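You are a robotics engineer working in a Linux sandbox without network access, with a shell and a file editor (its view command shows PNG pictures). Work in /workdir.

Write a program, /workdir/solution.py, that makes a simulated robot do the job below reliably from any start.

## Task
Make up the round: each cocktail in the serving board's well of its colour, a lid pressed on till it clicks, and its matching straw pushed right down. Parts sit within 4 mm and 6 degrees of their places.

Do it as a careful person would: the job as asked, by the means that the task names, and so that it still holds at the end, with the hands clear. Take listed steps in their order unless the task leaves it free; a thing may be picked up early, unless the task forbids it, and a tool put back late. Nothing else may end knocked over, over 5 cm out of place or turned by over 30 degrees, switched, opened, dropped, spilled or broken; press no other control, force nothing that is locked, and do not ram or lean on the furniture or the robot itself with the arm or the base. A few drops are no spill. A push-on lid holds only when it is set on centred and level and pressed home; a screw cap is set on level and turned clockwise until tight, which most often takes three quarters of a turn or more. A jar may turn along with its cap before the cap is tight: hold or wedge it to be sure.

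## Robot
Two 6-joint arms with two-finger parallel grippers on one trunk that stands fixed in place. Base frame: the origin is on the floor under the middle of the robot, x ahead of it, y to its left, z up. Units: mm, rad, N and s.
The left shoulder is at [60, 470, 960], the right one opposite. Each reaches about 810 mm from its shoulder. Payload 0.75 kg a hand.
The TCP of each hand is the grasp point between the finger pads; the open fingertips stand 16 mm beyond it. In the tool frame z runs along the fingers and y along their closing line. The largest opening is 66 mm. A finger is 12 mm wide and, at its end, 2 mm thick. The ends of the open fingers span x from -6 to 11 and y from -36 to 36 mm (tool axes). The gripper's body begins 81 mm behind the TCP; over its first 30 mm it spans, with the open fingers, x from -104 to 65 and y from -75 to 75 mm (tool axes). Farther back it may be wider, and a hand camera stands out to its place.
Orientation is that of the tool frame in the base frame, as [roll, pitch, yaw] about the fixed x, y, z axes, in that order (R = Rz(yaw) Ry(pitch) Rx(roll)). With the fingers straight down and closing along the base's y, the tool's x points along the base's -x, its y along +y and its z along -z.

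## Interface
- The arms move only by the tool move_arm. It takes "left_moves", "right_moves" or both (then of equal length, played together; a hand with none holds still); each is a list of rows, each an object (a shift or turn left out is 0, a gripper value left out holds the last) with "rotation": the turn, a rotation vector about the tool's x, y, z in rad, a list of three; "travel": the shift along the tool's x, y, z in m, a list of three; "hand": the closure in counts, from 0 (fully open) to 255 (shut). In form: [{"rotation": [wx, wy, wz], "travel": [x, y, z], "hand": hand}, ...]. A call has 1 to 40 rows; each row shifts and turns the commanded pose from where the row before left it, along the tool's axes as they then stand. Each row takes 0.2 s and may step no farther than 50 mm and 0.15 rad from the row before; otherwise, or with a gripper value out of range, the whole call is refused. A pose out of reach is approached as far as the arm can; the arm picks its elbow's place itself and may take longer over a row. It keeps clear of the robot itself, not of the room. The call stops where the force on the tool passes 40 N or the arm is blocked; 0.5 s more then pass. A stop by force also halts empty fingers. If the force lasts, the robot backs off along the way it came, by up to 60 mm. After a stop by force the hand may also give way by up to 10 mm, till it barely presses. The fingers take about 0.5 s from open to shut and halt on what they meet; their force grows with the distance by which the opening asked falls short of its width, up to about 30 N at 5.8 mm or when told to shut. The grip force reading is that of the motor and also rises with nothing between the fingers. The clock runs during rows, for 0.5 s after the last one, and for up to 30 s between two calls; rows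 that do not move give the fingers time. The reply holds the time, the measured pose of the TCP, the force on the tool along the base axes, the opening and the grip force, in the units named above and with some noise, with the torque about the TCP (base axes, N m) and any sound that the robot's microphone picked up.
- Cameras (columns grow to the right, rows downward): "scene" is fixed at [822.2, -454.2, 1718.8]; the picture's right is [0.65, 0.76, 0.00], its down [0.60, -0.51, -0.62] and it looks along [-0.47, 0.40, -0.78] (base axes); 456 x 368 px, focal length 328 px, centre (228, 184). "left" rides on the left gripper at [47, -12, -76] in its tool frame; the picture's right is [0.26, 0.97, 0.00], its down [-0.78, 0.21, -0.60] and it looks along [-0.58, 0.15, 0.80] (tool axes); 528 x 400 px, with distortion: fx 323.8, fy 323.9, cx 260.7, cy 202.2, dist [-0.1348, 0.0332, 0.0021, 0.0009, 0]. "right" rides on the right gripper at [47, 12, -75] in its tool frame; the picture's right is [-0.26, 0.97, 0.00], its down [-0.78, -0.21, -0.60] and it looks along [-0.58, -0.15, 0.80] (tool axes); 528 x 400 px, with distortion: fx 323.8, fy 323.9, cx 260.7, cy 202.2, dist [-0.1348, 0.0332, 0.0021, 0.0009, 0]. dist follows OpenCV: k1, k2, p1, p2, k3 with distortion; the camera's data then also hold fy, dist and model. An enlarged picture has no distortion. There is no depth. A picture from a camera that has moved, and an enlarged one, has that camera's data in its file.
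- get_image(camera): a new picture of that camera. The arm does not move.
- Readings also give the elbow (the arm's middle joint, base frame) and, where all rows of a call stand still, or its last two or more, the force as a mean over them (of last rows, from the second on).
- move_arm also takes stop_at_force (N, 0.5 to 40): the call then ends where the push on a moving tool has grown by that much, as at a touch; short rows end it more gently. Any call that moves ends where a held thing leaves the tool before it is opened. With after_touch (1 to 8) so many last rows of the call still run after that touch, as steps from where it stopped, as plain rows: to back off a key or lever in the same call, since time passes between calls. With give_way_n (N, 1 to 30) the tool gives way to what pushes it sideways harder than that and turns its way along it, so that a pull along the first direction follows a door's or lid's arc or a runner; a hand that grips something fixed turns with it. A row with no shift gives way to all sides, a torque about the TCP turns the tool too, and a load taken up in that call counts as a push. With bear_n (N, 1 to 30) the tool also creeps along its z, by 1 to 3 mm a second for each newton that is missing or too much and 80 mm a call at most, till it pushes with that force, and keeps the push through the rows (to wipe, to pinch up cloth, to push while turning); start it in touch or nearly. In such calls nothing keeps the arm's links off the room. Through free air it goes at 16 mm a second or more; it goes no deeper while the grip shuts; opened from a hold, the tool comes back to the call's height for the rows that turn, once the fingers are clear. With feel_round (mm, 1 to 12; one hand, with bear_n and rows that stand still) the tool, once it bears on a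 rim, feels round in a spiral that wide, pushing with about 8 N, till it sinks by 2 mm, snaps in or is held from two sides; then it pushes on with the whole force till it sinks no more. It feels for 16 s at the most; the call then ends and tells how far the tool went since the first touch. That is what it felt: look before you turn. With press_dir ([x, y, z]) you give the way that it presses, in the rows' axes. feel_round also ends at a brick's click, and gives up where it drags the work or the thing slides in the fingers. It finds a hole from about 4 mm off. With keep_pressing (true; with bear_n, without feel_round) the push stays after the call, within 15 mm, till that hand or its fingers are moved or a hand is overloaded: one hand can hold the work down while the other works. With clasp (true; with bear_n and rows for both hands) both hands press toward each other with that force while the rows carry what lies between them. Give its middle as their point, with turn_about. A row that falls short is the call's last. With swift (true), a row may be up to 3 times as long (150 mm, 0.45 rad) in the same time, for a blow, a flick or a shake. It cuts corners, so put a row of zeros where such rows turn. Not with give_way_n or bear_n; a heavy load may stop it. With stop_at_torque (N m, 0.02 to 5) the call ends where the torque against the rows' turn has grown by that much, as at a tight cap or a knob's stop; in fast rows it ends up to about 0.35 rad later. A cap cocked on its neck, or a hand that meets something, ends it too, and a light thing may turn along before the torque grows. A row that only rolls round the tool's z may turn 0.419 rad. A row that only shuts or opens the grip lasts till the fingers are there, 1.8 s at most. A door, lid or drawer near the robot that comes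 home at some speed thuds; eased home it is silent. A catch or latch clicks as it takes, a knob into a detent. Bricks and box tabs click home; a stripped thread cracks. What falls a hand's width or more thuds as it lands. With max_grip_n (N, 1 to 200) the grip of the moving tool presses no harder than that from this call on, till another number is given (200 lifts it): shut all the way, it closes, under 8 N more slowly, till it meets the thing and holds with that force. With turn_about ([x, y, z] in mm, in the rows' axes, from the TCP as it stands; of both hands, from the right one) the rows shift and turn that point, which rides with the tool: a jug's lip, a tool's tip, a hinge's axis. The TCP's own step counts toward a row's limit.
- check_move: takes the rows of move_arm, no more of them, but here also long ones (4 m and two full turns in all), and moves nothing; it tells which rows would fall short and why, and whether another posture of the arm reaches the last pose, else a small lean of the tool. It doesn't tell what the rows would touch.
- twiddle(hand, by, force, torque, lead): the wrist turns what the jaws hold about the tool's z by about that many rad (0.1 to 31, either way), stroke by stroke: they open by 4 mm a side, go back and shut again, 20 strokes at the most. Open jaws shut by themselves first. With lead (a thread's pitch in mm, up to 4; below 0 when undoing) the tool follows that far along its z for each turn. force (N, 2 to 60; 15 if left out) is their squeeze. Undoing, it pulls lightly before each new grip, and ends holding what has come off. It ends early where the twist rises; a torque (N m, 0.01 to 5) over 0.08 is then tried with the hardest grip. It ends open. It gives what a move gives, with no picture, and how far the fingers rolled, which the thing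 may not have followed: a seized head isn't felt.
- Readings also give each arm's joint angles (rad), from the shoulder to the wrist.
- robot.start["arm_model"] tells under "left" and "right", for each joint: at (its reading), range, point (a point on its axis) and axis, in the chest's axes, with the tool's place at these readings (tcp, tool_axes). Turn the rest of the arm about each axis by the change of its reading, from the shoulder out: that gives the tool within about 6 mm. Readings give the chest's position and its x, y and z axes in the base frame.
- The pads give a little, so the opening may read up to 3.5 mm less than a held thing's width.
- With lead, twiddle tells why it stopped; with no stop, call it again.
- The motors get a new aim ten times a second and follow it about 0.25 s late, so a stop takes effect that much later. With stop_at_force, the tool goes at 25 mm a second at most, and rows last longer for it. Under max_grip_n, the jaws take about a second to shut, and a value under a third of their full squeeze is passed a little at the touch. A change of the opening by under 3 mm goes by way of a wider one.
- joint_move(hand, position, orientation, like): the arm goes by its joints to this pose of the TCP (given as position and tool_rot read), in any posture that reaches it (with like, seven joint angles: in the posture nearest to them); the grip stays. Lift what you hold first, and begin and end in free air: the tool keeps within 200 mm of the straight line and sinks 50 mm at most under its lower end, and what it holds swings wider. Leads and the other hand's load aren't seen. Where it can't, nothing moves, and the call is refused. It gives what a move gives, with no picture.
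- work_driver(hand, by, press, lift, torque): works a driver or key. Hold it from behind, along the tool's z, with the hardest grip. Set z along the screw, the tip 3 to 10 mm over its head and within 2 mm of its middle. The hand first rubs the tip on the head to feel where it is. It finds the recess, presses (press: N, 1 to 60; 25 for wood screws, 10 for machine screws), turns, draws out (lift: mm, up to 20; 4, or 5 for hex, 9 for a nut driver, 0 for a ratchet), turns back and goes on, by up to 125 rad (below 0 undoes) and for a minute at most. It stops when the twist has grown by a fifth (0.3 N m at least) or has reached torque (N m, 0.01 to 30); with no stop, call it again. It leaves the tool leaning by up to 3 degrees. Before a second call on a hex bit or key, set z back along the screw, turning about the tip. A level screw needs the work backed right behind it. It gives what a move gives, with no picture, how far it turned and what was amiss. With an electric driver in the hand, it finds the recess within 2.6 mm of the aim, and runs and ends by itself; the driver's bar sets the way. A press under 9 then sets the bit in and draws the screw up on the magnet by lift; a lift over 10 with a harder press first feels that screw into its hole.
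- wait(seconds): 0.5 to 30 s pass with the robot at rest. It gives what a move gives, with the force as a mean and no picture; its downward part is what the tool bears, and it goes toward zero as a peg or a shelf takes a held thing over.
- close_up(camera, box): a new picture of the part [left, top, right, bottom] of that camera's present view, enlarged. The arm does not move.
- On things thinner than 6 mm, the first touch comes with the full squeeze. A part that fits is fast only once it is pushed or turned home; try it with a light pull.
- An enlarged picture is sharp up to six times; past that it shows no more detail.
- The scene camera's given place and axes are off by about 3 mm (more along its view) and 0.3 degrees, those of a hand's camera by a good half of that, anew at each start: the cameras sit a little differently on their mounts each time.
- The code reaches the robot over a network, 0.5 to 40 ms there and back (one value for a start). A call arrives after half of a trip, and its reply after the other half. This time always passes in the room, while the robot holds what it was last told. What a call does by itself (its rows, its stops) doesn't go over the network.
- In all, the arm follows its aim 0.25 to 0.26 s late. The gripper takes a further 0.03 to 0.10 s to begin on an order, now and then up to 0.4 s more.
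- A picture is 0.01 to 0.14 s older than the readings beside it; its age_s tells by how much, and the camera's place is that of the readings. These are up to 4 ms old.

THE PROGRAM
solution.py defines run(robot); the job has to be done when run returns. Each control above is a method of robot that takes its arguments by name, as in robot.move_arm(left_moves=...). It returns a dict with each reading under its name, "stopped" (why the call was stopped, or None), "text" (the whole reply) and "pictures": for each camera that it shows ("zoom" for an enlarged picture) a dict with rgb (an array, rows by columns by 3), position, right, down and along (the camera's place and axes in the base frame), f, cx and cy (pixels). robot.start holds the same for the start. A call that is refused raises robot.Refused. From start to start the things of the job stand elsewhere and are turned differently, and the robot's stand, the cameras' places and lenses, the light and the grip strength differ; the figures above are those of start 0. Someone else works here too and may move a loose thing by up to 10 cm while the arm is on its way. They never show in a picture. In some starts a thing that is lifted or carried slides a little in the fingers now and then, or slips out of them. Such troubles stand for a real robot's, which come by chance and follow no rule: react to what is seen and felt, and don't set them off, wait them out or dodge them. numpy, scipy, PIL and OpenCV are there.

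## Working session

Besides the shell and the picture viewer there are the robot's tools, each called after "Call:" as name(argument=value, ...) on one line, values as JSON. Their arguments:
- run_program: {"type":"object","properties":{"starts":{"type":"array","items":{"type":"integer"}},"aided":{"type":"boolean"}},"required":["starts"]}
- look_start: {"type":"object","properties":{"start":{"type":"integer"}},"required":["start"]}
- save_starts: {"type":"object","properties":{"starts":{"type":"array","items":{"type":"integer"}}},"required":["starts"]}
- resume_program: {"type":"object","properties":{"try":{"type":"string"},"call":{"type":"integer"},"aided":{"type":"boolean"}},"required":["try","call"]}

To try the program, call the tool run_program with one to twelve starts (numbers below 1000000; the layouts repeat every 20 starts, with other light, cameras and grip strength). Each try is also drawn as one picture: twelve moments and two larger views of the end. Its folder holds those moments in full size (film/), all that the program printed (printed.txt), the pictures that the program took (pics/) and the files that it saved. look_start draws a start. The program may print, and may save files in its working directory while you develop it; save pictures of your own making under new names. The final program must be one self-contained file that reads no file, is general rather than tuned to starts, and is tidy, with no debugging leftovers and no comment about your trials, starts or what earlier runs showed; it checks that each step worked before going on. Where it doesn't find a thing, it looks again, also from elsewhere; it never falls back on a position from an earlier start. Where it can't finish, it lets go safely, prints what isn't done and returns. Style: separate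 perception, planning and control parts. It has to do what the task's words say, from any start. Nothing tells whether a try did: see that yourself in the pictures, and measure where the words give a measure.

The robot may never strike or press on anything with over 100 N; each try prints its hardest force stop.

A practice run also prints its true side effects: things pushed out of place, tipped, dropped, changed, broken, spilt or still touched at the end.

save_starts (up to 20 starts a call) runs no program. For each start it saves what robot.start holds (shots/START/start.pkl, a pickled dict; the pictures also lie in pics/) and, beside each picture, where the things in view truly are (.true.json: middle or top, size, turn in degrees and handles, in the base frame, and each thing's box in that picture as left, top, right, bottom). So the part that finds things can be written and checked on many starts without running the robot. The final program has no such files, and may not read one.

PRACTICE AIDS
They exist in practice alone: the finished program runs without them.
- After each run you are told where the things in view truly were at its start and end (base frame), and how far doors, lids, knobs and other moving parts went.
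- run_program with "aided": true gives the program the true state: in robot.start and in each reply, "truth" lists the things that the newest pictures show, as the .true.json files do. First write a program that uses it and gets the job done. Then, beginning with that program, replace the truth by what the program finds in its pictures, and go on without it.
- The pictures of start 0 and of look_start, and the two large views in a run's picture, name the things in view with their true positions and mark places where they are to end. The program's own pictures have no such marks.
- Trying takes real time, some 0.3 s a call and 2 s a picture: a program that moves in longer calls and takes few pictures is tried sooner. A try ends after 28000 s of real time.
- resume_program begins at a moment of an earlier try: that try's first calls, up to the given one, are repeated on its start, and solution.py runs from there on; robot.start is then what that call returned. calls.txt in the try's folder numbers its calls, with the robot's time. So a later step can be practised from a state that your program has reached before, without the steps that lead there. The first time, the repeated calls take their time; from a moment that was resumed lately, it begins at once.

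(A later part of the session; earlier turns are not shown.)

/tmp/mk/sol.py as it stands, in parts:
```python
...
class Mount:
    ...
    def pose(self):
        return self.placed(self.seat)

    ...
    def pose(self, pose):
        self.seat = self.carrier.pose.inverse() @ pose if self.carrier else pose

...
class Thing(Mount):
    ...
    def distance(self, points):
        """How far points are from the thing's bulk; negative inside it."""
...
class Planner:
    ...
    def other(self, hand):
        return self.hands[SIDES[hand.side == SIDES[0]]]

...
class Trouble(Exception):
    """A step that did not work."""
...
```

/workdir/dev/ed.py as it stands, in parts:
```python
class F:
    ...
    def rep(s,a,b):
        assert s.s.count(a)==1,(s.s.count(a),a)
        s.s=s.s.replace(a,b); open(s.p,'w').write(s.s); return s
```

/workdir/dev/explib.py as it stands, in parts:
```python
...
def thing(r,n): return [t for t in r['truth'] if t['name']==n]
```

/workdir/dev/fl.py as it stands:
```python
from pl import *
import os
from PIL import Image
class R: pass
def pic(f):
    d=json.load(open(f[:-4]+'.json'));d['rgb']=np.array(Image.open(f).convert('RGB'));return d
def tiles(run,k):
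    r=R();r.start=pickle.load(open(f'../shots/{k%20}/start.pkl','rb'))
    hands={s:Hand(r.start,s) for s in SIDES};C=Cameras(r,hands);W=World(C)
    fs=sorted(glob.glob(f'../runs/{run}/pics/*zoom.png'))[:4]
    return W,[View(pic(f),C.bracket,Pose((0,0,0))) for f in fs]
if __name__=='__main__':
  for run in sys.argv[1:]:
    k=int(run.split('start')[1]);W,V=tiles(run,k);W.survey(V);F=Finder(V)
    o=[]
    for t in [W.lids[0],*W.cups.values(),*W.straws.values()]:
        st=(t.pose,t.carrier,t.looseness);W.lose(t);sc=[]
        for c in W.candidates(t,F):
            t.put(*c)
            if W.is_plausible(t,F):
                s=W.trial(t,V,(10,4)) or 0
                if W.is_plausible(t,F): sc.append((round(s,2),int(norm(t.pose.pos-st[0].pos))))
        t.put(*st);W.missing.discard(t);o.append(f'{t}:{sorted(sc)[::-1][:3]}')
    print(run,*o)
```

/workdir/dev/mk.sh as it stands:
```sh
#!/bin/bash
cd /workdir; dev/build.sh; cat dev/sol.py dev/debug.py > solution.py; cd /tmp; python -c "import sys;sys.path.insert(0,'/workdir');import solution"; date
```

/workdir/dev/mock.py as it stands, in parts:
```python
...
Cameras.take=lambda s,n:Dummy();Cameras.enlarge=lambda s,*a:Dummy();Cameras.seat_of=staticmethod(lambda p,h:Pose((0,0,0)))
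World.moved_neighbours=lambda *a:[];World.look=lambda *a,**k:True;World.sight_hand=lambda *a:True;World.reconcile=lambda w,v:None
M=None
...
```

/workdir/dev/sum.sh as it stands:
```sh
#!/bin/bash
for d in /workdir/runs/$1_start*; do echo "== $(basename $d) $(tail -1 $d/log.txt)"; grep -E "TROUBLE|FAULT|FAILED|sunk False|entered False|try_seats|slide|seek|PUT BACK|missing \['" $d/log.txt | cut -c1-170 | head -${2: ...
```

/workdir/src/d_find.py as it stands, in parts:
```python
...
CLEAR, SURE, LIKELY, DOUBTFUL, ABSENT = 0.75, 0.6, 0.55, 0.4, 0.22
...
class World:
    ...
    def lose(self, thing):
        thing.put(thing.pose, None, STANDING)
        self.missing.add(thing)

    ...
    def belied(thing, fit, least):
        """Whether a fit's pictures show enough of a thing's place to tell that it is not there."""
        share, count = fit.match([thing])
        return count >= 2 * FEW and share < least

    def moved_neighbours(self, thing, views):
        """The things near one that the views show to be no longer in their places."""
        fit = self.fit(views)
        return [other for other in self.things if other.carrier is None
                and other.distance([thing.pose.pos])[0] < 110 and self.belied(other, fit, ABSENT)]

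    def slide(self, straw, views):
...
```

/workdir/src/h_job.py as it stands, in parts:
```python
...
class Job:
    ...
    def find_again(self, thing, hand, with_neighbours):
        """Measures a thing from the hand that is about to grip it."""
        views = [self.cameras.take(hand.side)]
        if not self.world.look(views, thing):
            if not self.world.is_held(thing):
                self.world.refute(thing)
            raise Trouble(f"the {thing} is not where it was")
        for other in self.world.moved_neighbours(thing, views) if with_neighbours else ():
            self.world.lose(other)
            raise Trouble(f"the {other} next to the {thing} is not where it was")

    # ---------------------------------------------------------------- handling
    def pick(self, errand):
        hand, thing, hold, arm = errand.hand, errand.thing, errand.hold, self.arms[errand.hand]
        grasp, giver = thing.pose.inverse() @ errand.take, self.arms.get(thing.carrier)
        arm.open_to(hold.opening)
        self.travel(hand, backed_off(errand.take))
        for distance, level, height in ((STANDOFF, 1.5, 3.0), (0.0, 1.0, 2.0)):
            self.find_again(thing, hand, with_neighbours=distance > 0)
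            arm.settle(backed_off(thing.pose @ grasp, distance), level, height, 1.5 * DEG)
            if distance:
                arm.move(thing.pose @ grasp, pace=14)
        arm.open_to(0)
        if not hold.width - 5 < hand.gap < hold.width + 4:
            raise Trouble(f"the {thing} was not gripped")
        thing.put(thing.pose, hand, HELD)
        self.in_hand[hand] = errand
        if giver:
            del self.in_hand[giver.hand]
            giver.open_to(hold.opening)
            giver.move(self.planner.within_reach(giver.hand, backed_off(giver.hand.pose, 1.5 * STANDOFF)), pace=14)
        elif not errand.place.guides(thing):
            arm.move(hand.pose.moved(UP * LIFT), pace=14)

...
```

```bash
cd /workdir/dev; python - <<'E'
from ed import F
f=F('src/d_find.py')
f.rep('''    def moved_neighbours(self, thing, views):
        """The things near one that the views show to be no longer in their places."""
        fit = self.fit(views)
        return [other for other in self.things if other.carrier is None
                and other.distance([thing.pose.pos])[0] < 110 and self.belied(other, fit, ABSENT)]
''','''    def moved_things(self, views):
        """The loose things that the views show to be no longer in their places."""
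        fit = self.fit(views)
        return [thing for thing in self.things if thing.carrier is None and self.belied(thing, fit, ABSENT)]
''')
f=F('src/h_job.py')
f.rep('''        for other in self.world.moved_neighbours(thing, views) if with_neighbours else ():
            self.world.lose(other)
            raise Trouble(f"the {other} next to the {thing} is not where it was")
''','''        for other in self.world.moved_things(views) if with_neighbours else ():
            self.world.lose(other)
            raise Trouble(f"the {other} near the {thing} is not where it was")
''')
f.rep("with_neighbours=distance > 0)","with_neighbours=distance > 0 and self.setbacks[thing] < 3)")
f=F('dev/mock.py')
f.rep("World.moved_neighbours","World.moved_things")
E
sleep 420; cat /tmp/mock0.txt /tmp/mock1.txt | wc -l; cat /tmp/mock0.txt /tmp/mock1.txt | grep -E "TROUBLE|\['|Error|raised" | cut -c1-420; for k in arms hand:clutter hand:thing held:Cup held:Lid held:Straw reach wrist; do echo -n "$k: "; cat /tmp/mock[01].txt | sed -E "s/^([0-9]+) .* $k (-?[0-9]+)@([^ ]*).*/\2 \1 \3/" | grep -vE "^[0-9]+ [RL]" | sort -n | head -4 | tr '\n' ';'; echo; done
```

```text
59
arms: 9 20 334;9 21 340;9 23 306;9 24 386;
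hand:clutter: 1 65 261jigger#54;22 49 138plastic;25 62 20plastic;26 28 76plastic;
hand:thing: 3 20 317teal;3 21 324teal;3 22 290yellow;3 23 346teal;
held:Cup: 9 22 22;9 52 23;10 61 25;10 68 24;
held:Lid: 10 64 175;11 35 147;12 59 241;12 77 209;
held:Straw: 18 20 398;18 30 365;18 33 368;18 40 397;
reach: 3 26 331;4 22 303;5 53 333;6 35 328;
wrist: 12 38 304;12 54 406;12 58 289;12 65 373;
```

```bash
cd /workdir; pkill -f mock.py; dev/mk.sh
```

```text
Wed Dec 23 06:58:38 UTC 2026
```

Call:
run_program(starts=[36,37,41,45,46,47,48,49,50,51,52,53], aided=true)

```text
start 36: the program ran to its end; ended at 661 s after 499 calls; force stops 0; side effects: none; picture: runs/024_start36/film.png
truly, at the start (base frame, mm): serving board middle [383.0, 64.0, 864.0], turned -87.0 degrees; teal cocktail middle [358.0, -221.0, 889.0], turned 3.0 degrees; teal straw middle [413.0, 498.0, 926.0], turned -81.0 degrees; yellow cocktail middle [270.0, -228.0, 889.0], turned -74.0 degrees; yellow straw middle [345.0, 488.0, 926.0], turned -81.0 degrees; red cocktail middle [308.0, -364.0, 889.0], turned 52.0 degrees; red straw middle [446.0, 503.0, 926.0], turned -81.0 degrees; purple cocktail middle [270.0, -139.0, 889.0], turned -85.0 degrees; purple straw middle [379.0, 493.0, 926.0], turned -81.0 degrees; cup lid middle [272.0, 259.0, 862.0], turned -93.0 degrees; cup lid middle [293.0, 395.0, 862.0], turned -116.0 degrees; cup lid middle [370.0, 294.0, 862.0], turned -102.0 degrees; cup lid middle [426.0, 400.0, 862.0], turned -44.0 degrees; coaster middle [530.0, -370.0, 853.0], turned -90.0 degrees; plastic cup middle [525.0, -230.0, 887.0], turned 110.0 degrees; coaster middle [660.0, -330.0, 853.0], turned -70.0 degrees
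truly, at the end (base frame, mm): serving board middle [383.0, 64.0, 864.0], turned -87.0 degrees; teal cocktail middle [386.0, 195.0, 895.0], turned 63.0 degrees; teal straw middle [386.0, 195.0, 930.0], turned -109.0 degrees; yellow cocktail middle [391.0, 108.0, 895.0], turned -37.0 degrees; yellow straw middle [391.0, 109.0, 930.0], turned -133.0 degrees; red cocktail middle [395.0, 22.0, 895.0], turned 117.0 degrees; red straw middle [395.0, 23.0, 930.0], turned -141.0 degrees; purple cocktail middle [402.0, -63.0, 895.0], turned -71.0 degrees; purple straw middle [402.0, -63.0, 930.0], turned -145.0 degrees; cup lid middle [395.0, 22.0, 940.0], turned -100.0 degrees; cup lid middle [402.0, -63.0, 940.0], turned -175.0 degrees; cup lid middle [391.0, 108.0, 940.0], turned -122.0 degrees; cup lid middle [386.0, 195.0, 940.0], turned -93.0 degrees; straw stand middle [393.0, 495.0, 870.0], turned 8.0 degrees; sponge middle [540.0, 430.0, 866.0]; coaster middle [530.0, -370.0, 853.0], turned -90.0 degrees
Trouble: the left arm was stopped: out of reach

start 37: the program ran to its end; ended at 729 s after 530 calls; force stops 0; side effects: none; picture: runs/024_start37/film.png
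truly, at the start (base frame, mm): serving board middle [375.0, -90.0, 864.0], turned -90.0 degrees; teal cocktail middle [417.0, -369.0, 889.0], turned -127.0 degrees; teal straw middle [391.0, 324.0, 926.0], turned -89.0 degrees; yellow cocktail middle [302.0, -563.0, 889.0], turned -107.0 degrees; yellow straw middle [323.0, 322.0, 926.0], turned -89.0 degrees; red cocktail middle [411.0, -469.0, 889.0], turned -133.0 degrees; red straw middle [425.0, 324.0, 926.0], turned -89.0 degrees; purple cocktail middle [301.0, -340.0, 889.0], turned -54.0 degrees; purple straw middle [357.0, 323.0, 926.0], turned -89.0 degrees; cup lid middle [310.0, 145.0, 862.0], turned -108.0 degrees; cup lid middle [295.0, 241.0, 862.0], turned -85.0 degrees; cup lid middle [444.0, 152.0, 862.0], turned 116.0 degrees; cup lid middle [401.0, 246.0, 862.0], turned -90.0 degrees; plastic cup middle [515.0, -110.0, 887.0], turned 30.0 degrees; straw stand middle [374.0, 323.0, 870.0], turned 1.0 degrees; jigger middle [540.0, 120.0, 894.0], turned -90.0 degrees
truly, at the end (base frame, mm): serving board middle [375.0, -90.0, 864.0], turned -90.0 degrees; teal cocktail middle [385.0, 40.0, 895.0], turned -65.0 degrees; teal straw middle [384.0, 40.0, 930.0], turned -138.0 degrees; yellow cocktail middle [385.0, -48.0, 895.0], turned -32.0 degrees; yellow straw middle [384.0, -47.0, 930.0], turned -147.0 degrees; red cocktail middle [384.0, -134.0, 895.0], turned -88.0 degrees; red straw middle [384.0, -134.0, 930.0], turned 157.0 degrees; purple cocktail middle [385.0, -220.0, 895.0], turned -42.0 degrees; purple straw middle [386.0, -220.0, 930.0], turned 158.0 degrees; cup lid middle [384.0, -134.0, 940.0], turned -130.0 degrees; cup lid middle [385.0, -48.0, 940.0], turned -116.0 degrees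; cup lid middle [385.0, -220.0, 940.0], turned 64.0 degrees; cup lid middle [385.0, 40.0, 940.0], turned -168.0 degrees; tall glass middle [380.0, 570.0, 925.0], turned -90.0 degrees; straw stand middle [369.0, 328.0, 870.0], turned 0.0 degrees; shaker lid middle [580.0, 450.0, 1004.0], turned -90.0 degrees

start 41: the program ran to its end; ended at 746 s after 551 calls; force stops 0; side effects: none; picture: runs/024_start41/film.png
truly, at the start (base frame, mm): serving board middle [479.0, -105.0, 864.0], turned -91.0 degrees; teal cocktail middle [495.0, -325.0, 889.0], turned -92.0 degrees; teal straw middle [430.0, 373.0, 926.0], turned -76.0 degrees; yellow cocktail middle [422.0, -457.0, 889.0], turned -69.0 degrees; yellow straw middle [364.0, 357.0, 926.0], turned -76.0 degrees; red cocktail middle [521.0, -448.0, 889.0], turned 75.0 degrees; red straw middle [463.0, 381.0, 926.0], turned -76.0 degrees; purple cocktail middle [393.0, -340.0, 889.0], turned 122.0 degrees; purple straw middle [397.0, 365.0, 926.0], turned -76.0 degrees; cup lid middle [429.0, 128.0, 862.0], turned -87.0 degrees; cup lid middle [366.0, 275.0, 862.0], turned -88.0 degrees; cup lid middle [538.0, 141.0, 862.0], turned -161.0 degrees; cup lid middle [513.0, 262.0, 862.0], turned -62.0 degrees; straw stand middle [414.0, 369.0, 870.0], turned 14.0 degrees; plastic cup middle [615.0, -110.0, 887.0], turned 30.0 degrees; jigger middle [640.0, 120.0, 894.0], turned -90.0 degrees
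truly, at the end (base frame, mm): serving board middle [479.0, -105.0, 864.0], turned -91.0 degrees; teal cocktail middle [492.0, 23.0, 895.0], turned -90.0 degrees; teal straw middle [491.0, 24.0, 930.0], turned -124.0 degrees; yellow cocktail middle [490.0, -62.0, 895.0], turned -28.0 degrees; yellow straw middle [489.0, -62.0, 930.0], turned -106.0 degrees; red cocktail middle [490.0, -149.0, 895.0], turned 109.0 degrees; red straw middle [489.0, -149.0, 930.0], turned 144.0 degrees; purple cocktail middle [488.0, -233.0, 895.0], turned 141.0 degrees; purple straw middle [488.0, -232.0, 930.0], turned 140.0 degrees; cup lid middle [490.0, -149.0, 940.0], turned -80.0 degrees; cup lid middle [492.0, 23.0, 940.0], turned -130.0 degrees; cup lid middle [490.0, -62.0, 940.0], turned 153.0 degrees; cup lid middle [488.0, -233.0, 940.0], turned -113.0 degrees; straw stand middle [413.0, 369.0, 870.0], turned 14.0 degrees; tall glass middle [480.0, 570.0, 925.0], turned -90.0 degrees; tumbler middle [420.0, 710.0, 896.0], turned -90.0 degrees

start 45: the program ran to its end; ended at 734 s after 513 calls; force stops 0; side effects: none; picture: runs/024_start45/film.png
truly, at the start (base frame, mm): serving board middle [477.0, -46.0, 864.0], turned -90.0 degrees; teal cocktail middle [524.0, -276.0, 889.0], turned -93.0 degrees; teal straw middle [473.0, 435.0, 926.0], turned -86.0 degrees; yellow cocktail middle [430.0, -497.0, 889.0], turned 59.0 degrees; yellow straw middle [405.0, 431.0, 926.0], turned -86.0 degrees; red cocktail middle [519.0, -372.0, 889.0], turned -14.0 degrees; red straw middle [507.0, 438.0, 926.0], turned -86.0 degrees; purple cocktail middle [380.0, -305.0, 889.0], turned 33.0 degrees; purple straw middle [439.0, 433.0, 926.0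], turned -86.0 degrees; cup lid middle [395.0, 200.0, 862.0], turned -106.0 degrees; cup lid middle [395.0, 339.0, 862.0], turned -73.0 degrees; cup lid middle [520.0, 183.0, 862.0], turned -74.0 degrees; cup lid middle [510.0, 311.0, 862.0], turned -27.0 degrees; straw stand middle [456.0, 434.0, 870.0], turned 4.0 degrees; plastic cup middle [615.0, -60.0, 887.0], turned 30.0 degrees; jigger middle [640.0, 170.0, 894.0], turned -90.0 degrees
truly, at the end (base frame, mm): serving board middle [477.0, -46.0, 864.0], turned -90.0 degrees; teal cocktail middle [486.0, 83.0, 895.0], turned -15.0 degrees; teal straw middle [485.0, 82.0, 930.0], turned -121.0 degrees; yellow cocktail middle [488.0, -4.0, 895.0], turned 130.0 degrees; yellow straw middle [487.0, -3.0, 930.0], turned -149.0 degrees; red cocktail middle [488.0, -88.0, 895.0], turned 13.0 degrees; red straw middle [488.0, -89.0, 930.0], turned 155.0 degrees; purple cocktail middle [488.0, -177.0, 895.0], turned 39.0 degrees; purple straw middle [488.0, -177.0, 930.0], turned 174.0 degrees; cup lid middle [486.0, 83.0, 940.0], turned -109.0 degrees; cup lid middle [488.0, -88.0, 940.0], turned -134.0 degrees; cup lid middle [488.0, -177.0, 940.0], turned -121.0 degrees; cup lid middle [488.0, -4.0, 940.0], turned -75.0 degrees; straw stand middle [456.0, 435.0, 870.0], turned 4.0 degrees; tall glass middle [480.0, 620.0, 925.0], turned -90.0 degrees; tumbler middle [420.0, 760.0, 896.0], turned -90.0 degrees
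Trouble: the red cup is not where it was

start 46: the program ran to its end; ended at 649 s after 471 calls; force stops 0; side effects: none; picture: runs/024_start46/film.png
truly, at the start (base frame, mm): serving board middle [379.0, -36.0, 864.0], turned -91.0 degrees; teal cocktail middle [372.0, -264.0, 889.0], turned -15.0 degrees; teal straw middle [343.0, 426.0, 926.0], turned -104.0 degrees; yellow cocktail middle [269.0, -324.0, 889.0], turned -106.0 degrees; yellow straw middle [277.0, 442.0, 926.0], turned -104.0 degrees; red cocktail middle [356.0, -424.0, 889.0], turned -47.0 degrees; red straw middle [376.0, 418.0, 926.0], turned -104.0 degrees; purple cocktail middle [267.0, -231.0, 889.0], turned -6.0 degrees; purple straw middle [310.0, 434.0, 926.0], turned -104.0 degrees; cup lid middle [296.0, 203.0, 862.0], turned -82.0 degrees; cup lid middle [296.0, 330.0, 862.0], turned 25.0 degrees; cup lid middle [435.0, 204.0, 862.0], turned 13.0 degrees; cup lid middle [400.0, 301.0, 862.0], turned -96.0 degrees; jigger middle [540.0, 170.0, 894.0], turned -90.0 degrees; straw stand middle [327.0, 430.0, 870.0], turned -14.0 degrees; sponge middle [540.0, 330.0, 866.0]
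truly, at the end (base frame, mm): serving board middle [379.0, -36.0, 864.0], turned -91.0 degrees; teal cocktail middle [391.0, 94.0, 895.0], turned -27.0 degrees; teal straw middle [390.0, 94.0, 930.0], turned -144.0 degrees; yellow cocktail middle [391.0, 7.0, 895.0], turned -85.0 degrees; yellow straw middle [390.0, 8.0, 930.0], turned -161.0 degrees; red cocktail middle [390.0, -79.0, 895.0], turned 5.0 degrees; red straw middle [390.0, -80.0, 930.0], turned 130.0 degrees; purple cocktail middle [389.0, -166.0, 895.0], turned -11.0 degrees; purple straw middle [389.0, -165.0, 930.0], turned 148.0 degrees; cup lid middle [389.0, -166.0, 940.0], turned -139.0 degrees; cup lid middle [391.0, 94.0, 940.0], turned 9.0 degrees; cup lid middle [390.0, -79.0, 940.0], turned 10.0 degrees; cup lid middle [391.0, 7.0, 940.0], turned -124.0 degrees; straw stand middle [327.0, 432.0, 870.0], turned -14.0 degrees; tall glass middle [380.0, 620.0, 925.0], turned -90.0 degrees; shaker lid middle [580.0, 500.0, 1004.0], turned -90.0 degrees

start 47: the program ran to its end; ended at 600 s after 449 calls; force stops 0; side effects: none; picture: runs/024_start47/film.png
truly, at the start (base frame, mm): serving board middle [394.0, 11.0, 864.0], turned -90.0 degrees; teal cocktail middle [515.0, -176.0, 889.0], turned -81.0 degrees; teal straw middle [419.0, 442.0, 926.0], turned -121.0 degrees; yellow cocktail middle [340.0, -393.0, 889.0], turned 129.0 degrees; yellow straw middle [360.0, 477.0, 926.0], turned -121.0 degrees; red cocktail middle [453.0, -311.0, 889.0], turned 14.0 degrees; red straw middle [448.0, 425.0, 926.0], turned -121.0 degrees; purple cocktail middle [349.0, -217.0, 889.0], turned 56.0 degrees; purple straw middle [390.0, 460.0, 926.0], turned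 -121.0 degrees; cup lid middle [408.0, 242.0, 862.0], turned -101.0 degrees; cup lid middle [362.0, 341.0, 862.0], turned -93.0 degrees; cup lid middle [510.0, 250.0, 862.0], turned 85.0 degrees; cup lid middle [451.0, 346.0, 862.0], turned -90.0 degrees; plastic cup middle [565.0, -10.0, 887.0], turned 30.0 degrees; straw stand middle [404.0, 451.0, 870.0], turned -31.0 degrees; plastic cup middle [620.0, 70.0, 887.0], turned -10.0 degrees
truly, at the end (base frame, mm): serving board middle [394.0, 11.0, 864.0], turned -90.0 degrees; teal cocktail middle [405.0, 140.0, 895.0], turned -13.0 degrees; teal straw middle [405.0, 141.0, 930.0], turned -161.0 degrees; yellow cocktail middle [404.0, 54.0, 895.0], turned -176.0 degrees; yellow straw middle [403.0, 54.0, 930.0], turned -174.0 degrees; red cocktail middle [404.0, -31.0, 895.0], turned 45.0 degrees; red straw middle [404.0, -32.0, 930.0], turned -136.0 degrees; purple cocktail middle [404.0, -118.0, 895.0], turned 60.0 degrees; purple straw middle [404.0, -119.0, 930.0], turned 125.0 degrees; cup lid middle [404.0, 54.0, 940.0], turned -119.0 degrees; cup lid middle [404.0, -118.0, 940.0], turned -159.0 degrees; cup lid middle [404.0, -31.0, 940.0], turned 51.0 degrees; cup lid middle [405.0, 140.0, 940.0], turned -147.0 degrees; straw stand middle [401.0, 451.0, 870.0], turned -31.0 degrees; tall glass middle [430.0, 670.0, 925.0], turned -90.0 degrees; shaker lid middle [630.0, 550.0, 1004.0], turned -90.0 degrees

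start 48: the program ran to its end; ended at 672 s after 494 calls; force stops 0; side effects: none; picture: runs/024_start48/film.png
truly, at the start (base frame, mm): serving board middle [391.0, -58.0, 864.0], turned -88.0 degrees; teal cocktail middle [412.0, -279.0, 889.0], turned -90.0 degrees; teal straw middle [320.0, 421.0, 926.0], turned -81.0 degrees; yellow cocktail middle [276.0, -326.0, 889.0], turned 39.0 degrees; yellow straw middle [253.0, 411.0, 926.0], turned -81.0 degrees; red cocktail middle [389.0, -413.0, 889.0], turned 13.0 degrees; red straw middle [354.0, 426.0, 926.0], turned -81.0 degrees; purple cocktail middle [280.0, -146.0, 889.0], turned -17.0 degrees; purple straw middle [286.0, 416.0, 926.0], turned -81.0 degrees; cup lid middle [281.0, 200.0, 862.0], turned -87.0 degrees; cup lid middle [286.0, 334.0, 862.0], turned -95.0 degrees; cup lid middle [380.0, 181.0, 862.0], turned -116.0 degrees; cup lid middle [374.0, 301.0, 862.0], turned 90.0 degrees; straw stand middle [303.0, 418.0, 870.0], turned 9.0 degrees; jigger middle [540.0, 170.0, 894.0], turned -90.0 degrees; plastic cup middle [515.0, -60.0, 887.0], turned 30.0 degrees
truly, at the end (base frame, mm): serving board middle [391.0, -58.0, 864.0], turned -88.0 degrees; teal cocktail middle [398.0, 71.0, 895.0], turned -79.0 degrees; teal straw middle [398.0, 71.0, 930.0], turned -121.0 degrees; yellow cocktail middle [402.0, -15.0, 895.0], turned 58.0 degrees; yellow straw middle [401.0, -14.0, 930.0], turned -122.0 degrees; red cocktail middle [405.0, -101.0, 895.0], turned 60.0 degrees; red straw middle [405.0, -102.0, 930.0], turned 156.0 degrees; purple cocktail middle [405.0, -187.0, 895.0], turned -34.0 degrees; purple straw middle [405.0, -187.0, 930.0], turned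 -166.0 degrees; cup lid middle [405.0, -187.0, 940.0], turned -91.0 degrees; cup lid middle [398.0, 71.0, 940.0], turned -164.0 degrees; cup lid middle [405.0, -101.0, 940.0], turned -163.0 degrees; cup lid middle [402.0, -15.0, 940.0], turned 63.0 degrees; straw stand middle [303.0, 418.0, 870.0], turned 9.0 degrees; tall glass middle [380.0, 620.0, 925.0], turned -90.0 degrees; shaker lid middle [580.0, 500.0, 1004.0], turned -90.0 degrees

start 49: the program ran to its end; ended at 646 s after 495 calls; force stops 0; side effects: none; picture: runs/024_start49/film.png
truly, at the start (base frame, mm): serving board middle [441.0, 26.0, 864.0], turned -90.0 degrees; teal cocktail middle [463.0, -244.0, 889.0], turned -12.0 degrees; teal straw middle [430.0, 440.0, 926.0], turned -77.0 degrees; yellow cocktail middle [368.0, -389.0, 889.0], turned -8.0 degrees; yellow straw middle [363.0, 425.0, 926.0], turned -77.0 degrees; red cocktail middle [461.0, -390.0, 889.0], turned -58.0 degrees; red straw middle [463.0, 448.0, 926.0], turned -77.0 degrees; purple cocktail middle [360.0, -283.0, 889.0], turned -103.0 degrees; purple straw middle [397.0, 433.0, 926.0], turned -77.0 degrees; cup lid middle [313.0, 24.0, 862.0], turned -100.0 degrees; cup lid middle [357.0, 346.0, 862.0], turned -90.0 degrees; cup lid middle [332.0, 210.0, 862.0], turned -75.0 degrees; cup lid middle [468.0, 344.0, 862.0], turned -94.0 degrees; jigger middle [590.0, 220.0, 894.0], turned -90.0 degrees; straw stand middle [413.0, 436.0, 870.0], turned 13.0 degrees; plastic cup middle [565.0, -10.0, 887.0], turned 30.0 degrees
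truly, at the end (base frame, mm): serving board middle [441.0, 26.0, 864.0], turned -90.0 degrees; teal cocktail middle [451.0, 156.0, 895.0], turned 37.0 degrees; teal straw middle [451.0, 156.0, 930.0], turned -112.0 degrees; yellow cocktail middle [452.0, 70.0, 895.0], turned 47.0 degrees; yellow straw middle [451.0, 70.0, 930.0], turned -116.0 degrees; red cocktail middle [451.0, -18.0, 895.0], turned -11.0 degrees; red straw middle [450.0, -18.0, 930.0], turned -152.0 degrees; purple cocktail middle [451.0, -102.0, 895.0], turned -92.0 degrees; purple straw middle [452.0, -103.0, 930.0], turned -148.0 degrees; cup lid middle [451.0, -18.0, 940.0], turned -114.0 degrees; cup lid middle [451.0, 156.0, 940.0], turned -127.0 degrees; cup lid middle [451.0, -102.0, 940.0], turned -59.0 degrees; cup lid middle [452.0, 70.0, 940.0], turned -123.0 degrees; straw stand middle [413.0, 438.0, 870.0], turned 13.0 degrees; tall glass middle [430.0, 670.0, 925.0], turned -90.0 degrees; shaker lid middle [630.0, 550.0, 1004.0], turned -90.0 degrees

start 50: the program ran to its end; ended at 725 s after 524 calls; force stops 0; side effects: none; picture: runs/024_start50/film.png
truly, at the start (base frame, mm): serving board middle [436.0, -44.0, 864.0], turned -90.0 degrees; teal cocktail middle [446.0, -298.0, 889.0], turned -77.0 degrees; teal straw middle [486.0, 411.0, 926.0], turned -92.0 degrees; yellow cocktail middle [318.0, -325.0, 889.0], turned -71.0 degrees; yellow straw middle [418.0, 414.0, 926.0], turned -92.0 degrees; red cocktail middle [444.0, -395.0, 889.0], turned -60.0 degrees; red straw middle [520.0, 410.0, 926.0], turned -92.0 degrees; purple cocktail middle [329.0, -194.0, 889.0], turned 167.0 degrees; purple straw middle [452.0, 412.0, 926.0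], turned -92.0 degrees; cup lid middle [341.0, 219.0, 862.0], turned 79.0 degrees; cup lid middle [334.0, 328.0, 862.0], turned 97.0 degrees; cup lid middle [458.0, 197.0, 862.0], turned 120.0 degrees; cup lid middle [467.0, 302.0, 862.0], turned -94.0 degrees; straw stand middle [469.0, 412.0, 870.0], turned -2.0 degrees; jigger middle [590.0, 170.0, 894.0], turned -90.0 degrees; sponge middle [590.0, 330.0, 866.0]
truly, at the end (base frame, mm): serving board middle [436.0, -44.0, 864.0], turned -90.0 degrees; teal cocktail middle [447.0, 86.0, 895.0], turned 3.0 degrees; teal straw middle [447.0, 86.0, 930.0], turned -123.0 degrees; yellow cocktail middle [447.0, 0.0, 895.0], turned -50.0 degrees; yellow straw middle [447.0, 0.0, 930.0], turned -150.0 degrees; red cocktail middle [446.0, -87.0, 895.0], turned -16.0 degrees; red straw middle [447.0, -87.0, 930.0], turned 164.0 degrees; purple cocktail middle [445.0, -173.0, 895.0], turned 161.0 degrees; purple straw middle [446.0, -173.0, 930.0], turned 167.0 degrees; cup lid middle [447.0, 85.0, 940.0], turned 76.0 degrees; cup lid middle [446.0, -87.0, 940.0], turned 43.0 degrees; cup lid middle [446.0, 0.0, 940.0], turned 104.0 degrees; cup lid middle [445.0, -173.0, 940.0], turned -153.0 degrees; straw stand middle [466.0, 412.0, 870.0], turned -2.0 degrees; tall glass middle [430.0, 620.0, 925.0], turned -90.0 degrees; shaker lid middle [630.0, 500.0, 1004.0], turned -90.0 degrees

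start 51: the program ran to its end; ended at 704 s after 517 calls; force stops 0; side effects: none; picture: runs/024_start51/film.png
truly, at the start (base frame, mm): serving board middle [383.0, -51.0, 864.0], turned -88.0 degrees; teal cocktail middle [415.0, -281.0, 889.0], turned 96.0 degrees; teal straw middle [362.0, 419.0, 926.0], turned -103.0 degrees; yellow cocktail middle [319.0, -463.0, 889.0], turned 12.0 degrees; yellow straw middle [296.0, 435.0, 926.0], turned -103.0 degrees; red cocktail middle [414.0, -452.0, 889.0], turned 16.0 degrees; red straw middle [395.0, 411.0, 926.0], turned -103.0 degrees; purple cocktail middle [296.0, -332.0, 889.0], turned -71.0 degrees; purple straw middle [329.0, 427.0, 926.0], turned -103.0 degrees; cup lid middle [277.0, 72.0, 862.0], turned 179.0 degrees; cup lid middle [297.0, 257.0, 862.0], turned 110.0 degrees; cup lid middle [456.0, 203.0, 862.0], turned -2.0 degrees; cup lid middle [429.0, 323.0, 862.0], turned -81.0 degrees; jigger middle [540.0, 170.0, 894.0], turned -90.0 degrees; straw stand middle [346.0, 423.0, 870.0], turned -13.0 degrees; sponge middle [540.0, 330.0, 866.0]
truly, at the end (base frame, mm): serving board middle [382.0, -51.0, 864.0], turned -88.0 degrees; teal cocktail middle [388.0, 79.0, 895.0], turned 98.0 degrees; teal straw middle [387.0, 79.0, 930.0], turned -145.0 degrees; yellow cocktail middle [391.0, -8.0, 895.0], turned 65.0 degrees; yellow straw middle [392.0, -8.0, 930.0], turned -160.0 degrees; red cocktail middle [395.0, -94.0, 895.0], turned 63.0 degrees; red straw middle [395.0, -94.0, 930.0], turned 161.0 degrees; purple cocktail middle [397.0, -180.0, 895.0], turned -60.0 degrees; purple straw middle [397.0, -180.0, 930.0], turned 146.0 degrees; cup lid middle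 [391.0, -8.0, 940.0], turned 164.0 degrees; cup lid middle [395.0, -94.0, 940.0], turned 63.0 degrees; cup lid middle [397.0, -180.0, 940.0], turned -58.0 degrees; cup lid middle [388.0, 79.0, 940.0], turned -108.0 degrees; straw stand middle [345.0, 423.0, 870.0], turned -14.0 degrees; tall glass middle [380.0, 620.0, 925.0], turned -90.0 degrees; shaker lid middle [580.0, 500.0, 1004.0], turned -90.0 degrees

start 52: the program ran to its end; ended at 746 s after 538 calls; force stops 0; side effects: none; picture: runs/024_start52/film.png
truly, at the start (base frame, mm): serving board middle [473.0, 1.0, 864.0], turned -87.0 degrees; teal cocktail middle [523.0, -242.0, 889.0], turned -73.0 degrees; teal straw middle [497.0, 467.0, 926.0], turned -103.0 degrees; yellow cocktail middle [429.0, -463.0, 889.0], turned 162.0 degrees; yellow straw middle [431.0, 482.0, 926.0], turned -103.0 degrees; red cocktail middle [523.0, -356.0, 889.0], turned -1.0 degrees; red straw middle [531.0, 459.0, 926.0], turned -103.0 degrees; purple cocktail middle [397.0, -229.0, 889.0], turned 13.0 degrees; purple straw middle [464.0, 475.0, 926.0], turned -103.0 degrees; cup lid middle [376.0, 227.0, 862.0], turned -93.0 degrees; cup lid middle [382.0, 329.0, 862.0], turned -41.0 degrees; cup lid middle [543.0, 242.0, 862.0], turned 24.0 degrees; cup lid middle [513.0, 355.0, 862.0], turned -90.0 degrees; straw stand middle [481.0, 471.0, 870.0], turned -13.0 degrees; jigger middle [640.0, 220.0, 894.0], turned -90.0 degrees; plastic cup middle [615.0, -10.0, 887.0], turned 30.0 degrees
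truly, at the end (base frame, mm): serving board middle [473.0, 1.0, 864.0], turned -87.0 degrees; teal cocktail middle [478.0, 132.0, 895.0], turned -26.0 degrees; teal straw middle [477.0, 132.0, 930.0], turned -141.0 degrees; yellow cocktail middle [481.0, 44.0, 895.0], turned -118.0 degrees; yellow straw middle [481.0, 45.0, 930.0], turned -141.0 degrees; red cocktail middle [485.0, -41.0, 895.0], turned 31.0 degrees; red straw middle [484.0, -41.0, 930.0], turned 161.0 degrees; purple cocktail middle [489.0, -128.0, 895.0], turned 17.0 degrees; purple straw middle [489.0, -128.0, 930.0], turned 145.0 degrees; cup lid middle [481.0, 44.0, 940.0], turned -100.0 degrees; cup lid middle [478.0, 132.0, 940.0], turned -56.0 degrees; cup lid middle [485.0, -41.0, 940.0], turned 29.0 degrees; cup lid middle [489.0, -128.0, 940.0], turned -149.0 degrees; straw stand middle [478.0, 471.0, 870.0], turned -13.0 degrees; tall glass middle [480.0, 670.0, 925.0], turned -90.0 degrees; shaker lid middle [680.0, 550.0, 1004.0], turned -90.0 degrees
Trouble: the purple straw is not where it was

start 53: the program ran to its end; ended at 674 s after 481 calls; force stops 0; side effects: none; picture: runs/024_start53/film.png
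truly, at the start (base frame, mm): serving board middle [375.0, -40.0, 864.0], turned -90.0 degrees; teal cocktail middle [415.0, -297.0, 889.0], turned -168.0 degrees; teal straw middle [344.0, 409.0, 926.0], turned -109.0 degrees; yellow cocktail middle [283.0, -375.0, 889.0], turned -35.0 degrees; yellow straw middle [280.0, 431.0, 926.0], turned -109.0 degrees; red cocktail middle [427.0, -483.0, 889.0], turned -170.0 degrees; red straw middle [376.0, 398.0, 926.0], turned -109.0 degrees; purple cocktail middle [279.0, -276.0, 889.0], turned 24.0 degrees; purple straw middle [312.0, 420.0, 926.0], turned -109.0 degrees; cup lid middle [297.0, 183.0, 862.0], turned -97.0 degrees; cup lid middle [291.0, 316.0, 862.0], turned -87.0 degrees; cup lid middle [406.0, 194.0, 862.0], turned -148.0 degrees; cup lid middle [392.0, 313.0, 862.0], turned -86.0 degrees; straw stand middle [328.0, 415.0, 870.0], turned -19.0 degrees; plastic cup middle [515.0, -60.0, 887.0], turned 30.0 degrees; jigger middle [540.0, 170.0, 894.0], turned -90.0 degrees
truly, at the end (base frame, mm): serving board middle [375.0, -40.0, 864.0], turned -90.0 degrees; teal cocktail middle [385.0, 89.0, 895.0], turned -152.0 degrees; teal straw middle [384.0, 90.0, 930.0], turned -150.0 degrees; yellow cocktail middle [385.0, 4.0, 895.0], turned -4.0 degrees; yellow straw middle [385.0, 5.0, 930.0], turned -158.0 degrees; red cocktail middle [386.0, -83.0, 895.0], turned -118.0 degrees; red straw middle [386.0, -83.0, 930.0], turned 166.0 degrees; purple cocktail middle [385.0, -170.0, 895.0], turned 25.0 degrees; purple straw middle [385.0, -170.0, 930.0], turned -161.0 degrees; cup lid middle [385.0, -170.0, 940.0], turned -96.0 degrees; cup lid middle [385.0, 4.0, 940.0], turned -103.0 degrees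; cup lid middle [386.0, -83.0, 940.0], turned 162.0 degrees; cup lid middle [385.0, 89.0, 940.0], turned -99.0 degrees; straw stand middle [327.0, 415.0, 870.0], turned -19.0 degrees; sponge middle [540.0, 330.0, 866.0]; shaker lid middle [580.0, 500.0, 1004.0], turned -90.0 degrees
Trouble: the lid is not where it was
```

```bash
cd /workdir; dev/sum.sh 024 12 | grep -v "try_seats.*\[0. 0. 0.\]"; grep -B4 -A12 "TROUBLE" runs/024_start52/log.txt | cut -c1-220
```

```text
== 024_start36  660.6 END real 1208 cpu 125 pics 181
 452.9 TROUBLE the left arm was stopped: out of reach
== 024_start37  728.5 END real 1309 cpu 162 pics 187
 714.8   slide 3.0
== 024_start41  746.1 END real 1300 cpu 174 pics 187
== 024_start45  734.3 END real 1305 cpu 162 pics 192
 142.4  look f16 FAILED red cup [ 512.9 -365.2  889. ] ln0.0 T[24.1 41.2  0. ]/0 m0.05/120
 142.4 TROUBLE the red cup is not where it was
 154.6   seek red cup [ 530.7 -318.2  889. ] ln0.0 T[ 6.3 -5.8 -0. ]/0 on None 
== 024_start46  648.4 END real 1163 cpu 137 pics 177
  13.0  survey f0 missing ['yellow straw'] 0.96 0.93 1.00 0.97 0.94 0.98 0.93 0.92 0.89 0.71 0.81 0.98 0.83
  13.0  survey f3 missing ['yellow straw'] 0.97 0.94 0.99 0.97 0.96 1.00 0.92 0.91 0.87 0.77 0.94 0.94 0.95
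  42.2   seek yellow straw [270.5 440.9 926.2] ln0.6 T[ 6.5  1.1 -0.2]/0 on stand 
== 024_start47  599.4 END real 1140 cpu 122 pics 166
 111.8   try_seats 26 yellow cup 0.49 -> 0.93 [ 1.7 -0.4 -6.9] [ 0.7 -0.6 -0.3]
== 024_start48  671.4 END real 1249 cpu 151 pics 176
== 024_start49  645.9 END real 1210 cpu 141 pics 182
 534.3   slide 3.0
 630.8   slide 3.0
== 024_start50  725.2 END real 1340 cpu 161 pics 187
== 024_start51  703.3 END real 1267 cpu 141 pics 187
== 024_start52  745.4 END real 1359 cpu 162 pics 202
 489.9  look f58 FAILED purple straw [406.3 620.6 849.1] ln92.6 T[  57.7 -145.6   76.9]/0 m0.00/62
 489.9 TROUBLE the purple straw is not where it was
 504.8   seek purple straw [465.1 470.3 925.3] ln1.1 T[-1.1  4.7  0.7]/0 on stand 
 552.8   entered False [ 0.3 -0.8 99.2]
== 024_start53  673.9 END real 1256 cpu 153 pics 181
 267.9  look f33 FAILED lid [294.2 309.  862.2] ln0.0 T[ 16.8 -35.   -0.2]/0 m0.03/136 [lid 0.28/130]
 267.9 TROUBLE the lid is not where it was
 280.3   seek lid [328.9 235.  862.1] ln0.0 T[-2.9  8.  -0.1]/0 on None 
 473.1  look f57 ok lid [479.4 126.6 940.7] ln0.2 T[-1.4  5.4 -0.7]/0 m0.93/136,0.83/131,0.93/130
 473.1   placed [ 0.2 -0.2  0.3] holds True
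 482.4 PICK left purple straw cost 9.1 tilt 8 az -69 h 70.0 to lid [ 490.6 -133.7  860.2] True
 489.9  look f58 FAILED purple straw [406.3 620.6 849.1] ln92.6 T[  57.7 -145.6   76.9]/0 m0.00/62
 489.9 TROUBLE the purple straw is not where it was
 495.4 REGROUP []
 504.8   seek purple straw [465.1 470.3 925.3] ln1.1 T[-1.1  4.7  0.7]/0 on stand 
 504.8  survey f59 missing [] 0.93 0.93 0.76 0.35 0.36 0.73 0.92 0.89 0.90 0.90 0.81 0.56 0.90 0.99
 504.8  look f60 ok
 519.0 PICK left purple straw cost 11.6 tilt 70 az 70 h 128.0 to lid [ 490.6 -133.9  860.1] True
 528.5  look f61 ok purple straw [464.7 471.2 925. ] ln1.0 T[-0.7  3.8  1. ]/0 m0.81/37
 531.5  look f62 ok purple straw [464.6 470.7 925.2] ln1.0 T[-0.6  4.3  0.8]/0 m0.71/35
 545.3  look f63 ok purple straw [ 496.1 -134.1 1041. ] ln1.2 T[-1.1  6.1 -2. ]/1 m0.92/74,1.00/20,0.96/71 lid [ 490.3 -134.   940.7] ln0.2 T[-1.3  6.  -0.7]/0 m0.89/133,0.00/0,0.86/136
 547.7  look f64 ok purple straw [ 489.7 -133.8 1034.2] ln0.4 T[-0.7  5.8 -2.2]/1 m0.94/71,1.00/20,0.94/71 lid [ 490.4 -134.   940.7] ln0.2 T[-1.4  6.  -0.7]/0 m0.92/131,0.00/0,0.82/136
 547.7   enter from [ -0.2  -0.2 103.9] gap 6.5 pinch 127.1
 549.8    moved [ -0.9  -1.4 102.5] [ 1.9 -4.5 -0.6]
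 550.9    moved [ -0.5   0.1 100.9] [  7.2 -12.3   1.3]
```

```bash
cd /workdir; head -8 runs/024_start52/log.txt | cut -c1-200; sed -n '/547.7   enter from/,/sunk/p' runs/024_start52/log.txt | cut -c1-230; cat dev/mont.py; python - <<'E'
import cv2
a=cv2.imread('/workdir/runs/024_start52/f000.jpg');print(a.shape)
w=a.shape[1]//4
b=cv2.imread('/workdir/runs/024_start52/f058.jpg')
t=cv2.resize(a[:,3*w:],None,fx=2,fy=2,interpolation=cv2.INTER_CUBIC)
import numpy as np
o=np.zeros((t.shape[0],t.shape[1]+b.shape[1],3),np.uint8);o[:,:t.shape[1]]=t;o[:b.shape[0],t.shape[1]:]=b
cv2.imwrite('/workdir/view/a.png',o)
E
```

```text
   2.6 REGROUP []
  12.9  survey f0 missing [] 0.97 0.90 1.00 0.93 0.99 0.99 0.92 0.91 0.89 0.89 0.92 0.89 0.89 1.00
  12.9  sight f1 True left [-0.4 -6.9  1.1 -1.4  2.3  0.2] 0.77/1331
  12.9  sight f2 True right [-0.7 -9.6 -3.3 -2.4  0.6 -1.8] 0.90/1140
  12.9  survey f3 missing [] 0.96 0.87 0.92 0.80 0.89 0.92 0.85 0.87 0.87 0.84 0.90 0.91 0.91 0.86
  46.8 PICK right teal cup cost 4.0 tilt 25 az 26 h 52.0 to None [376.3  20.9 850. ] False
  51.4  look f4 ok teal cup [ 523.1 -248.8  889.1] ln0.0 T[-0.1  6.8 -0.1]/0 m0.88/128
  55.3  look f5 ok teal cup [ 522.9 -249.   889.1] ln0.0 T[ 0.1  7.  -0.1]/0 m0.90/122
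 547.7   enter from [ -0.2  -0.2 103.9] gap 6.5 pinch 127.1
 549.8    moved [ -0.9  -1.4 102.5] [ 1.9 -4.5 -0.6]
 550.9    moved [ -0.5   0.1 100.9] [  7.2 -12.3   1.3]
 551.8    moved [  0.3  -1.2 100. ] [ 1.6 -4.2 -0.3]
 552.8    moved [-0.2 -0.8 99.6] [ 2.4 -4.8 -1.5]
 552.8  look f65 ok purple straw [ 490.  -134.3 1029.5] ln0.6 T[-1.   6.3 -1.5]/1 m0.97/70,1.00/19,0.96/71 lid [ 490.4 -133.9  940.7] ln0.2 T[-1.4  5.9 -0.7]/0 m0.94/126,0.00/0,0.88/127
 552.8   entered False [ 0.3 -0.8 99.2]
 556.2  look f66 ok purple straw [ 489.9 -131.9 1051.6] ln0.5 T[-0.9  5.9 -1.6]/1 m0.93/72,1.00/20,0.99/70 lid [ 490.3 -134.   940.7] ln0.2 T[-1.3  6.  -0.7]/0 m0.91/136,0.00/0,0.81/136
 558.8  look f67 ok purple straw [ 490.  -135.  1034.1] ln0.4 T[-1.   6.  -2.1]/1 m0.94/70,1.00/19,0.94/71 lid [ 490.4 -134.   940.7] ln0.2 T[-1.4  6.  -0.7]/0 m0.90/129,0.00/0,0.85/136
 558.8   enter from [  0.2  -1.  103.9] gap 6.1 pinch 127.4
 560.5    moved [ -1.4  -1.  100.9] [  6.9 -14.3  -0.5]
 561.4    moved [-1.3 -0.5 97.8] [  7.4 -14.7   1.6]
 562.4    moved [-0.2  0.2 94.6] [  6.7 -14.4   0.5]
 563.3    moved [ 0.3  0.7 92.2] [  7.4 -13.7   0.1]
 564.3    moved [ 1.1  0.7 91. ] [  7.4 -12.5   0.5]
 565.4    moved [-0.4 -0.5 83.9] [  5.4 -11.5  -0.1]
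 565.4  look f68 ok purple straw [ 489.5 -134.2 1012.3] ln0.4 T[-1.5  6.2 -0.3]/1 m1.00/56,1.00/18,0.90/58 lid [ 490.4 -134.   940.7] ln0.2 T[-1.4  6.  -0.7]/0 m0.88/125,0.00/0,0.81/126
 565.4   entered True [-0.4  0.1 82.1]
 567.4    moved [-0.4  0.3 69.9] [  4.2 -11.2   0.2]
 570.4    moved [-2.4  1.1  0.9] [0.5 0.7 2.2]
 571.5    press 2.0 [-2.2  1.   0.4] [0.5 1.2 5.6]
 572.6    press 4.0 [-2.1  1.3  0.4] [-0.7  2.   7.6]
 574.0    press 0.0 [-0.9  1.1  0.4] [-0.5  0.9  2.9]
 574.0   sunk True [-0.9  1.1  0.4] 
import sys, cv2, numpy as np
out=sys.argv[1]; n=int(sys.argv[2]); fs=sys.argv[3:]
ims=[cv2.imread(f) for f in fs]
H=max(i.shape[0] for i in ims); W=max(i.shape[1] for i in ims)
o=np.zeros((H*((len(ims)+n-1)//n),W*n,3),np.uint8)
for k,(i,f) in enumerate(zip(ims,fs)):
    i=i.copy(); cv2.putText(i,f.split('/')[-1][:-4],(3,14),0,0.45,(0,255,255),1)
    o[k//n*H:k//n*H+i.shape[0],k%n*W:k%n*W+i.shape[1]]=i
cv2.imwrite(out,o)
(368, 1824, 3)
```

View /workdir/view/a.png

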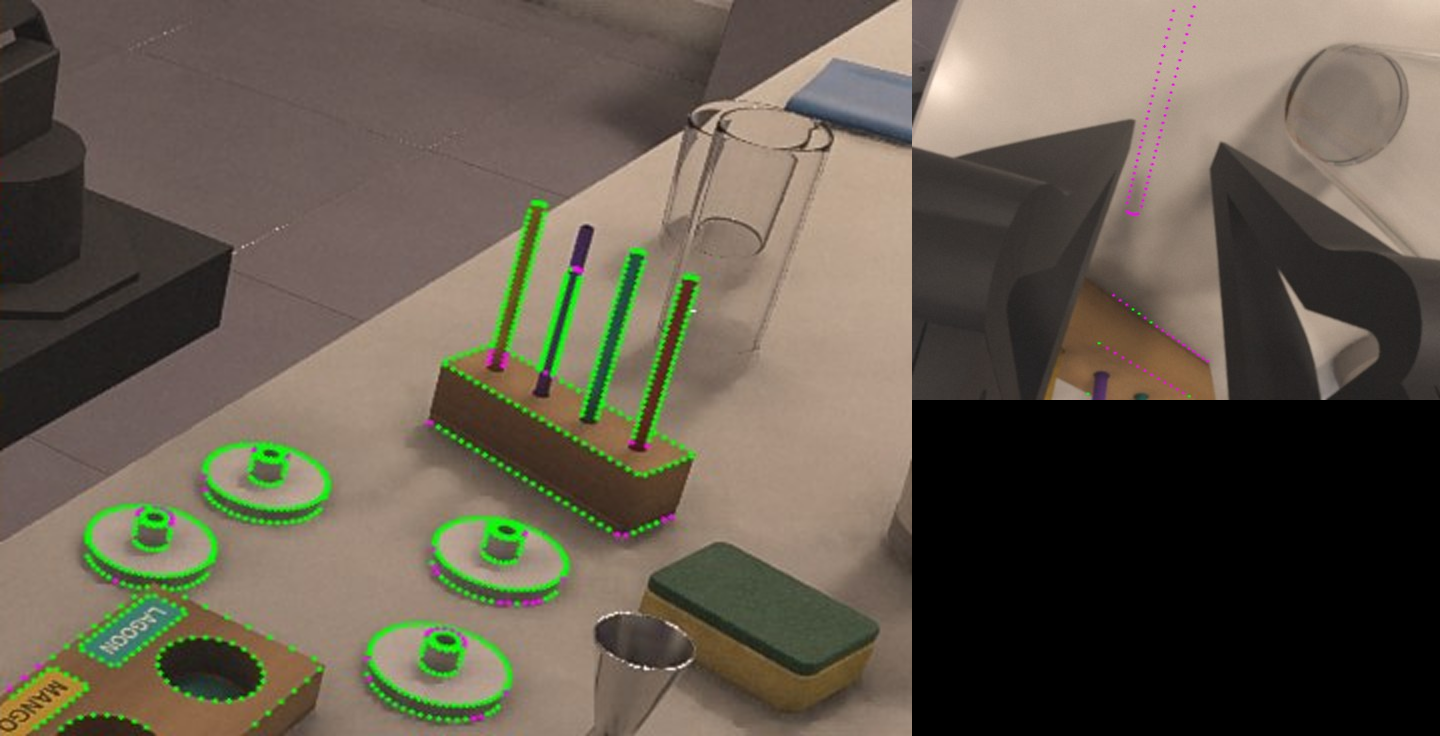

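```bash
cd /workdir; ls runs/024_start52/pics | head -14; cat dev/lk.py | head -40; cat runs/024_start52/pics/$(ls runs/024_start52/pics | grep json | head -1) | head -c 700
```

```text
000_left.json
000_left.png
000_right.json
000_right.png
000_scene.json
000_scene.png
006_zoom.json
006_zoom.png
007_zoom.json
007_zoom.png
008_zoom.json
008_zoom.png
009_zoom.json
009_zoom.png
from fl import *
import sol
def load(f):
    class U(pickle.Unpickler):
        def persistent_load(s,k): return None if k=='_robot' else getattr(sol,k)
    return U(open(f,'rb')).load()
def handview(W,f):
    C=W.cameras;p=pic(f);side='left' if 'left' in f else 'right';h=C.hands[side]
    cam=Pose(p['position'],Rotation.from_matrix(np.column_stack([p[k] for k in('right','down','along')])).as_matrix())
    h.read=cam@(C.mending[side].inverse()@C.whole[side].offset).inverse();h.gap=66.;h.update();h.doubt=h.doubt+slack(3,lean=.01)
    return C.view_of(side,p)
if __name__=='__main__':
    run=sys.argv[1];J=load(sorted(glob.glob(f'../runs/{run}/ck*.pkl'))[0]);W=J.world
    _,V=tiles(run,int(run.split('start')[1]))
    for v in V:v.mount=W.cameras.bracket
    W.survey(V);print(W.missing)
    fs=[f for f in sorted(glob.glob(f'../runs/{run}/pics/*.png'))[3:] if 'zoom' not in f][:10]
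    for f in fs:
        v=handview(W,f);ok=W.look([v]);F=Finder([v]);o=[]
        for t in W.all:
            n=W.fit([v]).match([t])[1]
            if n<20: continue
            st=(t.pose,t.carrier,t.looseness);W.lose(t);W.seek(t,F)
            r='NO' if t in W.missing else f'{norm(t.pose.pos-st[0].pos):.0f}'
            t.put(*st);W.missing.discard(t);o.append(f'{(t.colour or "")[:1]}{type(t).__name__[:3]}/{n}:{r}')
        print(f[-13:],ok,*o)
{"position": [291.1, 232.1, 1143.3], "right": [-0.2543, 0.9671, 0.0098], "down": [0.7827, 0.1998, 0.5894], "along": [0.5681, 0.1575, -0.8077], "f": 323.8, "cx": 260.7, "cy": 202.2, "fy": 323.9, "dist": [-0.1348, 0.0332, 0.0021, 0.0009, 0], "model": "radial", "age_s": 0.044}
```

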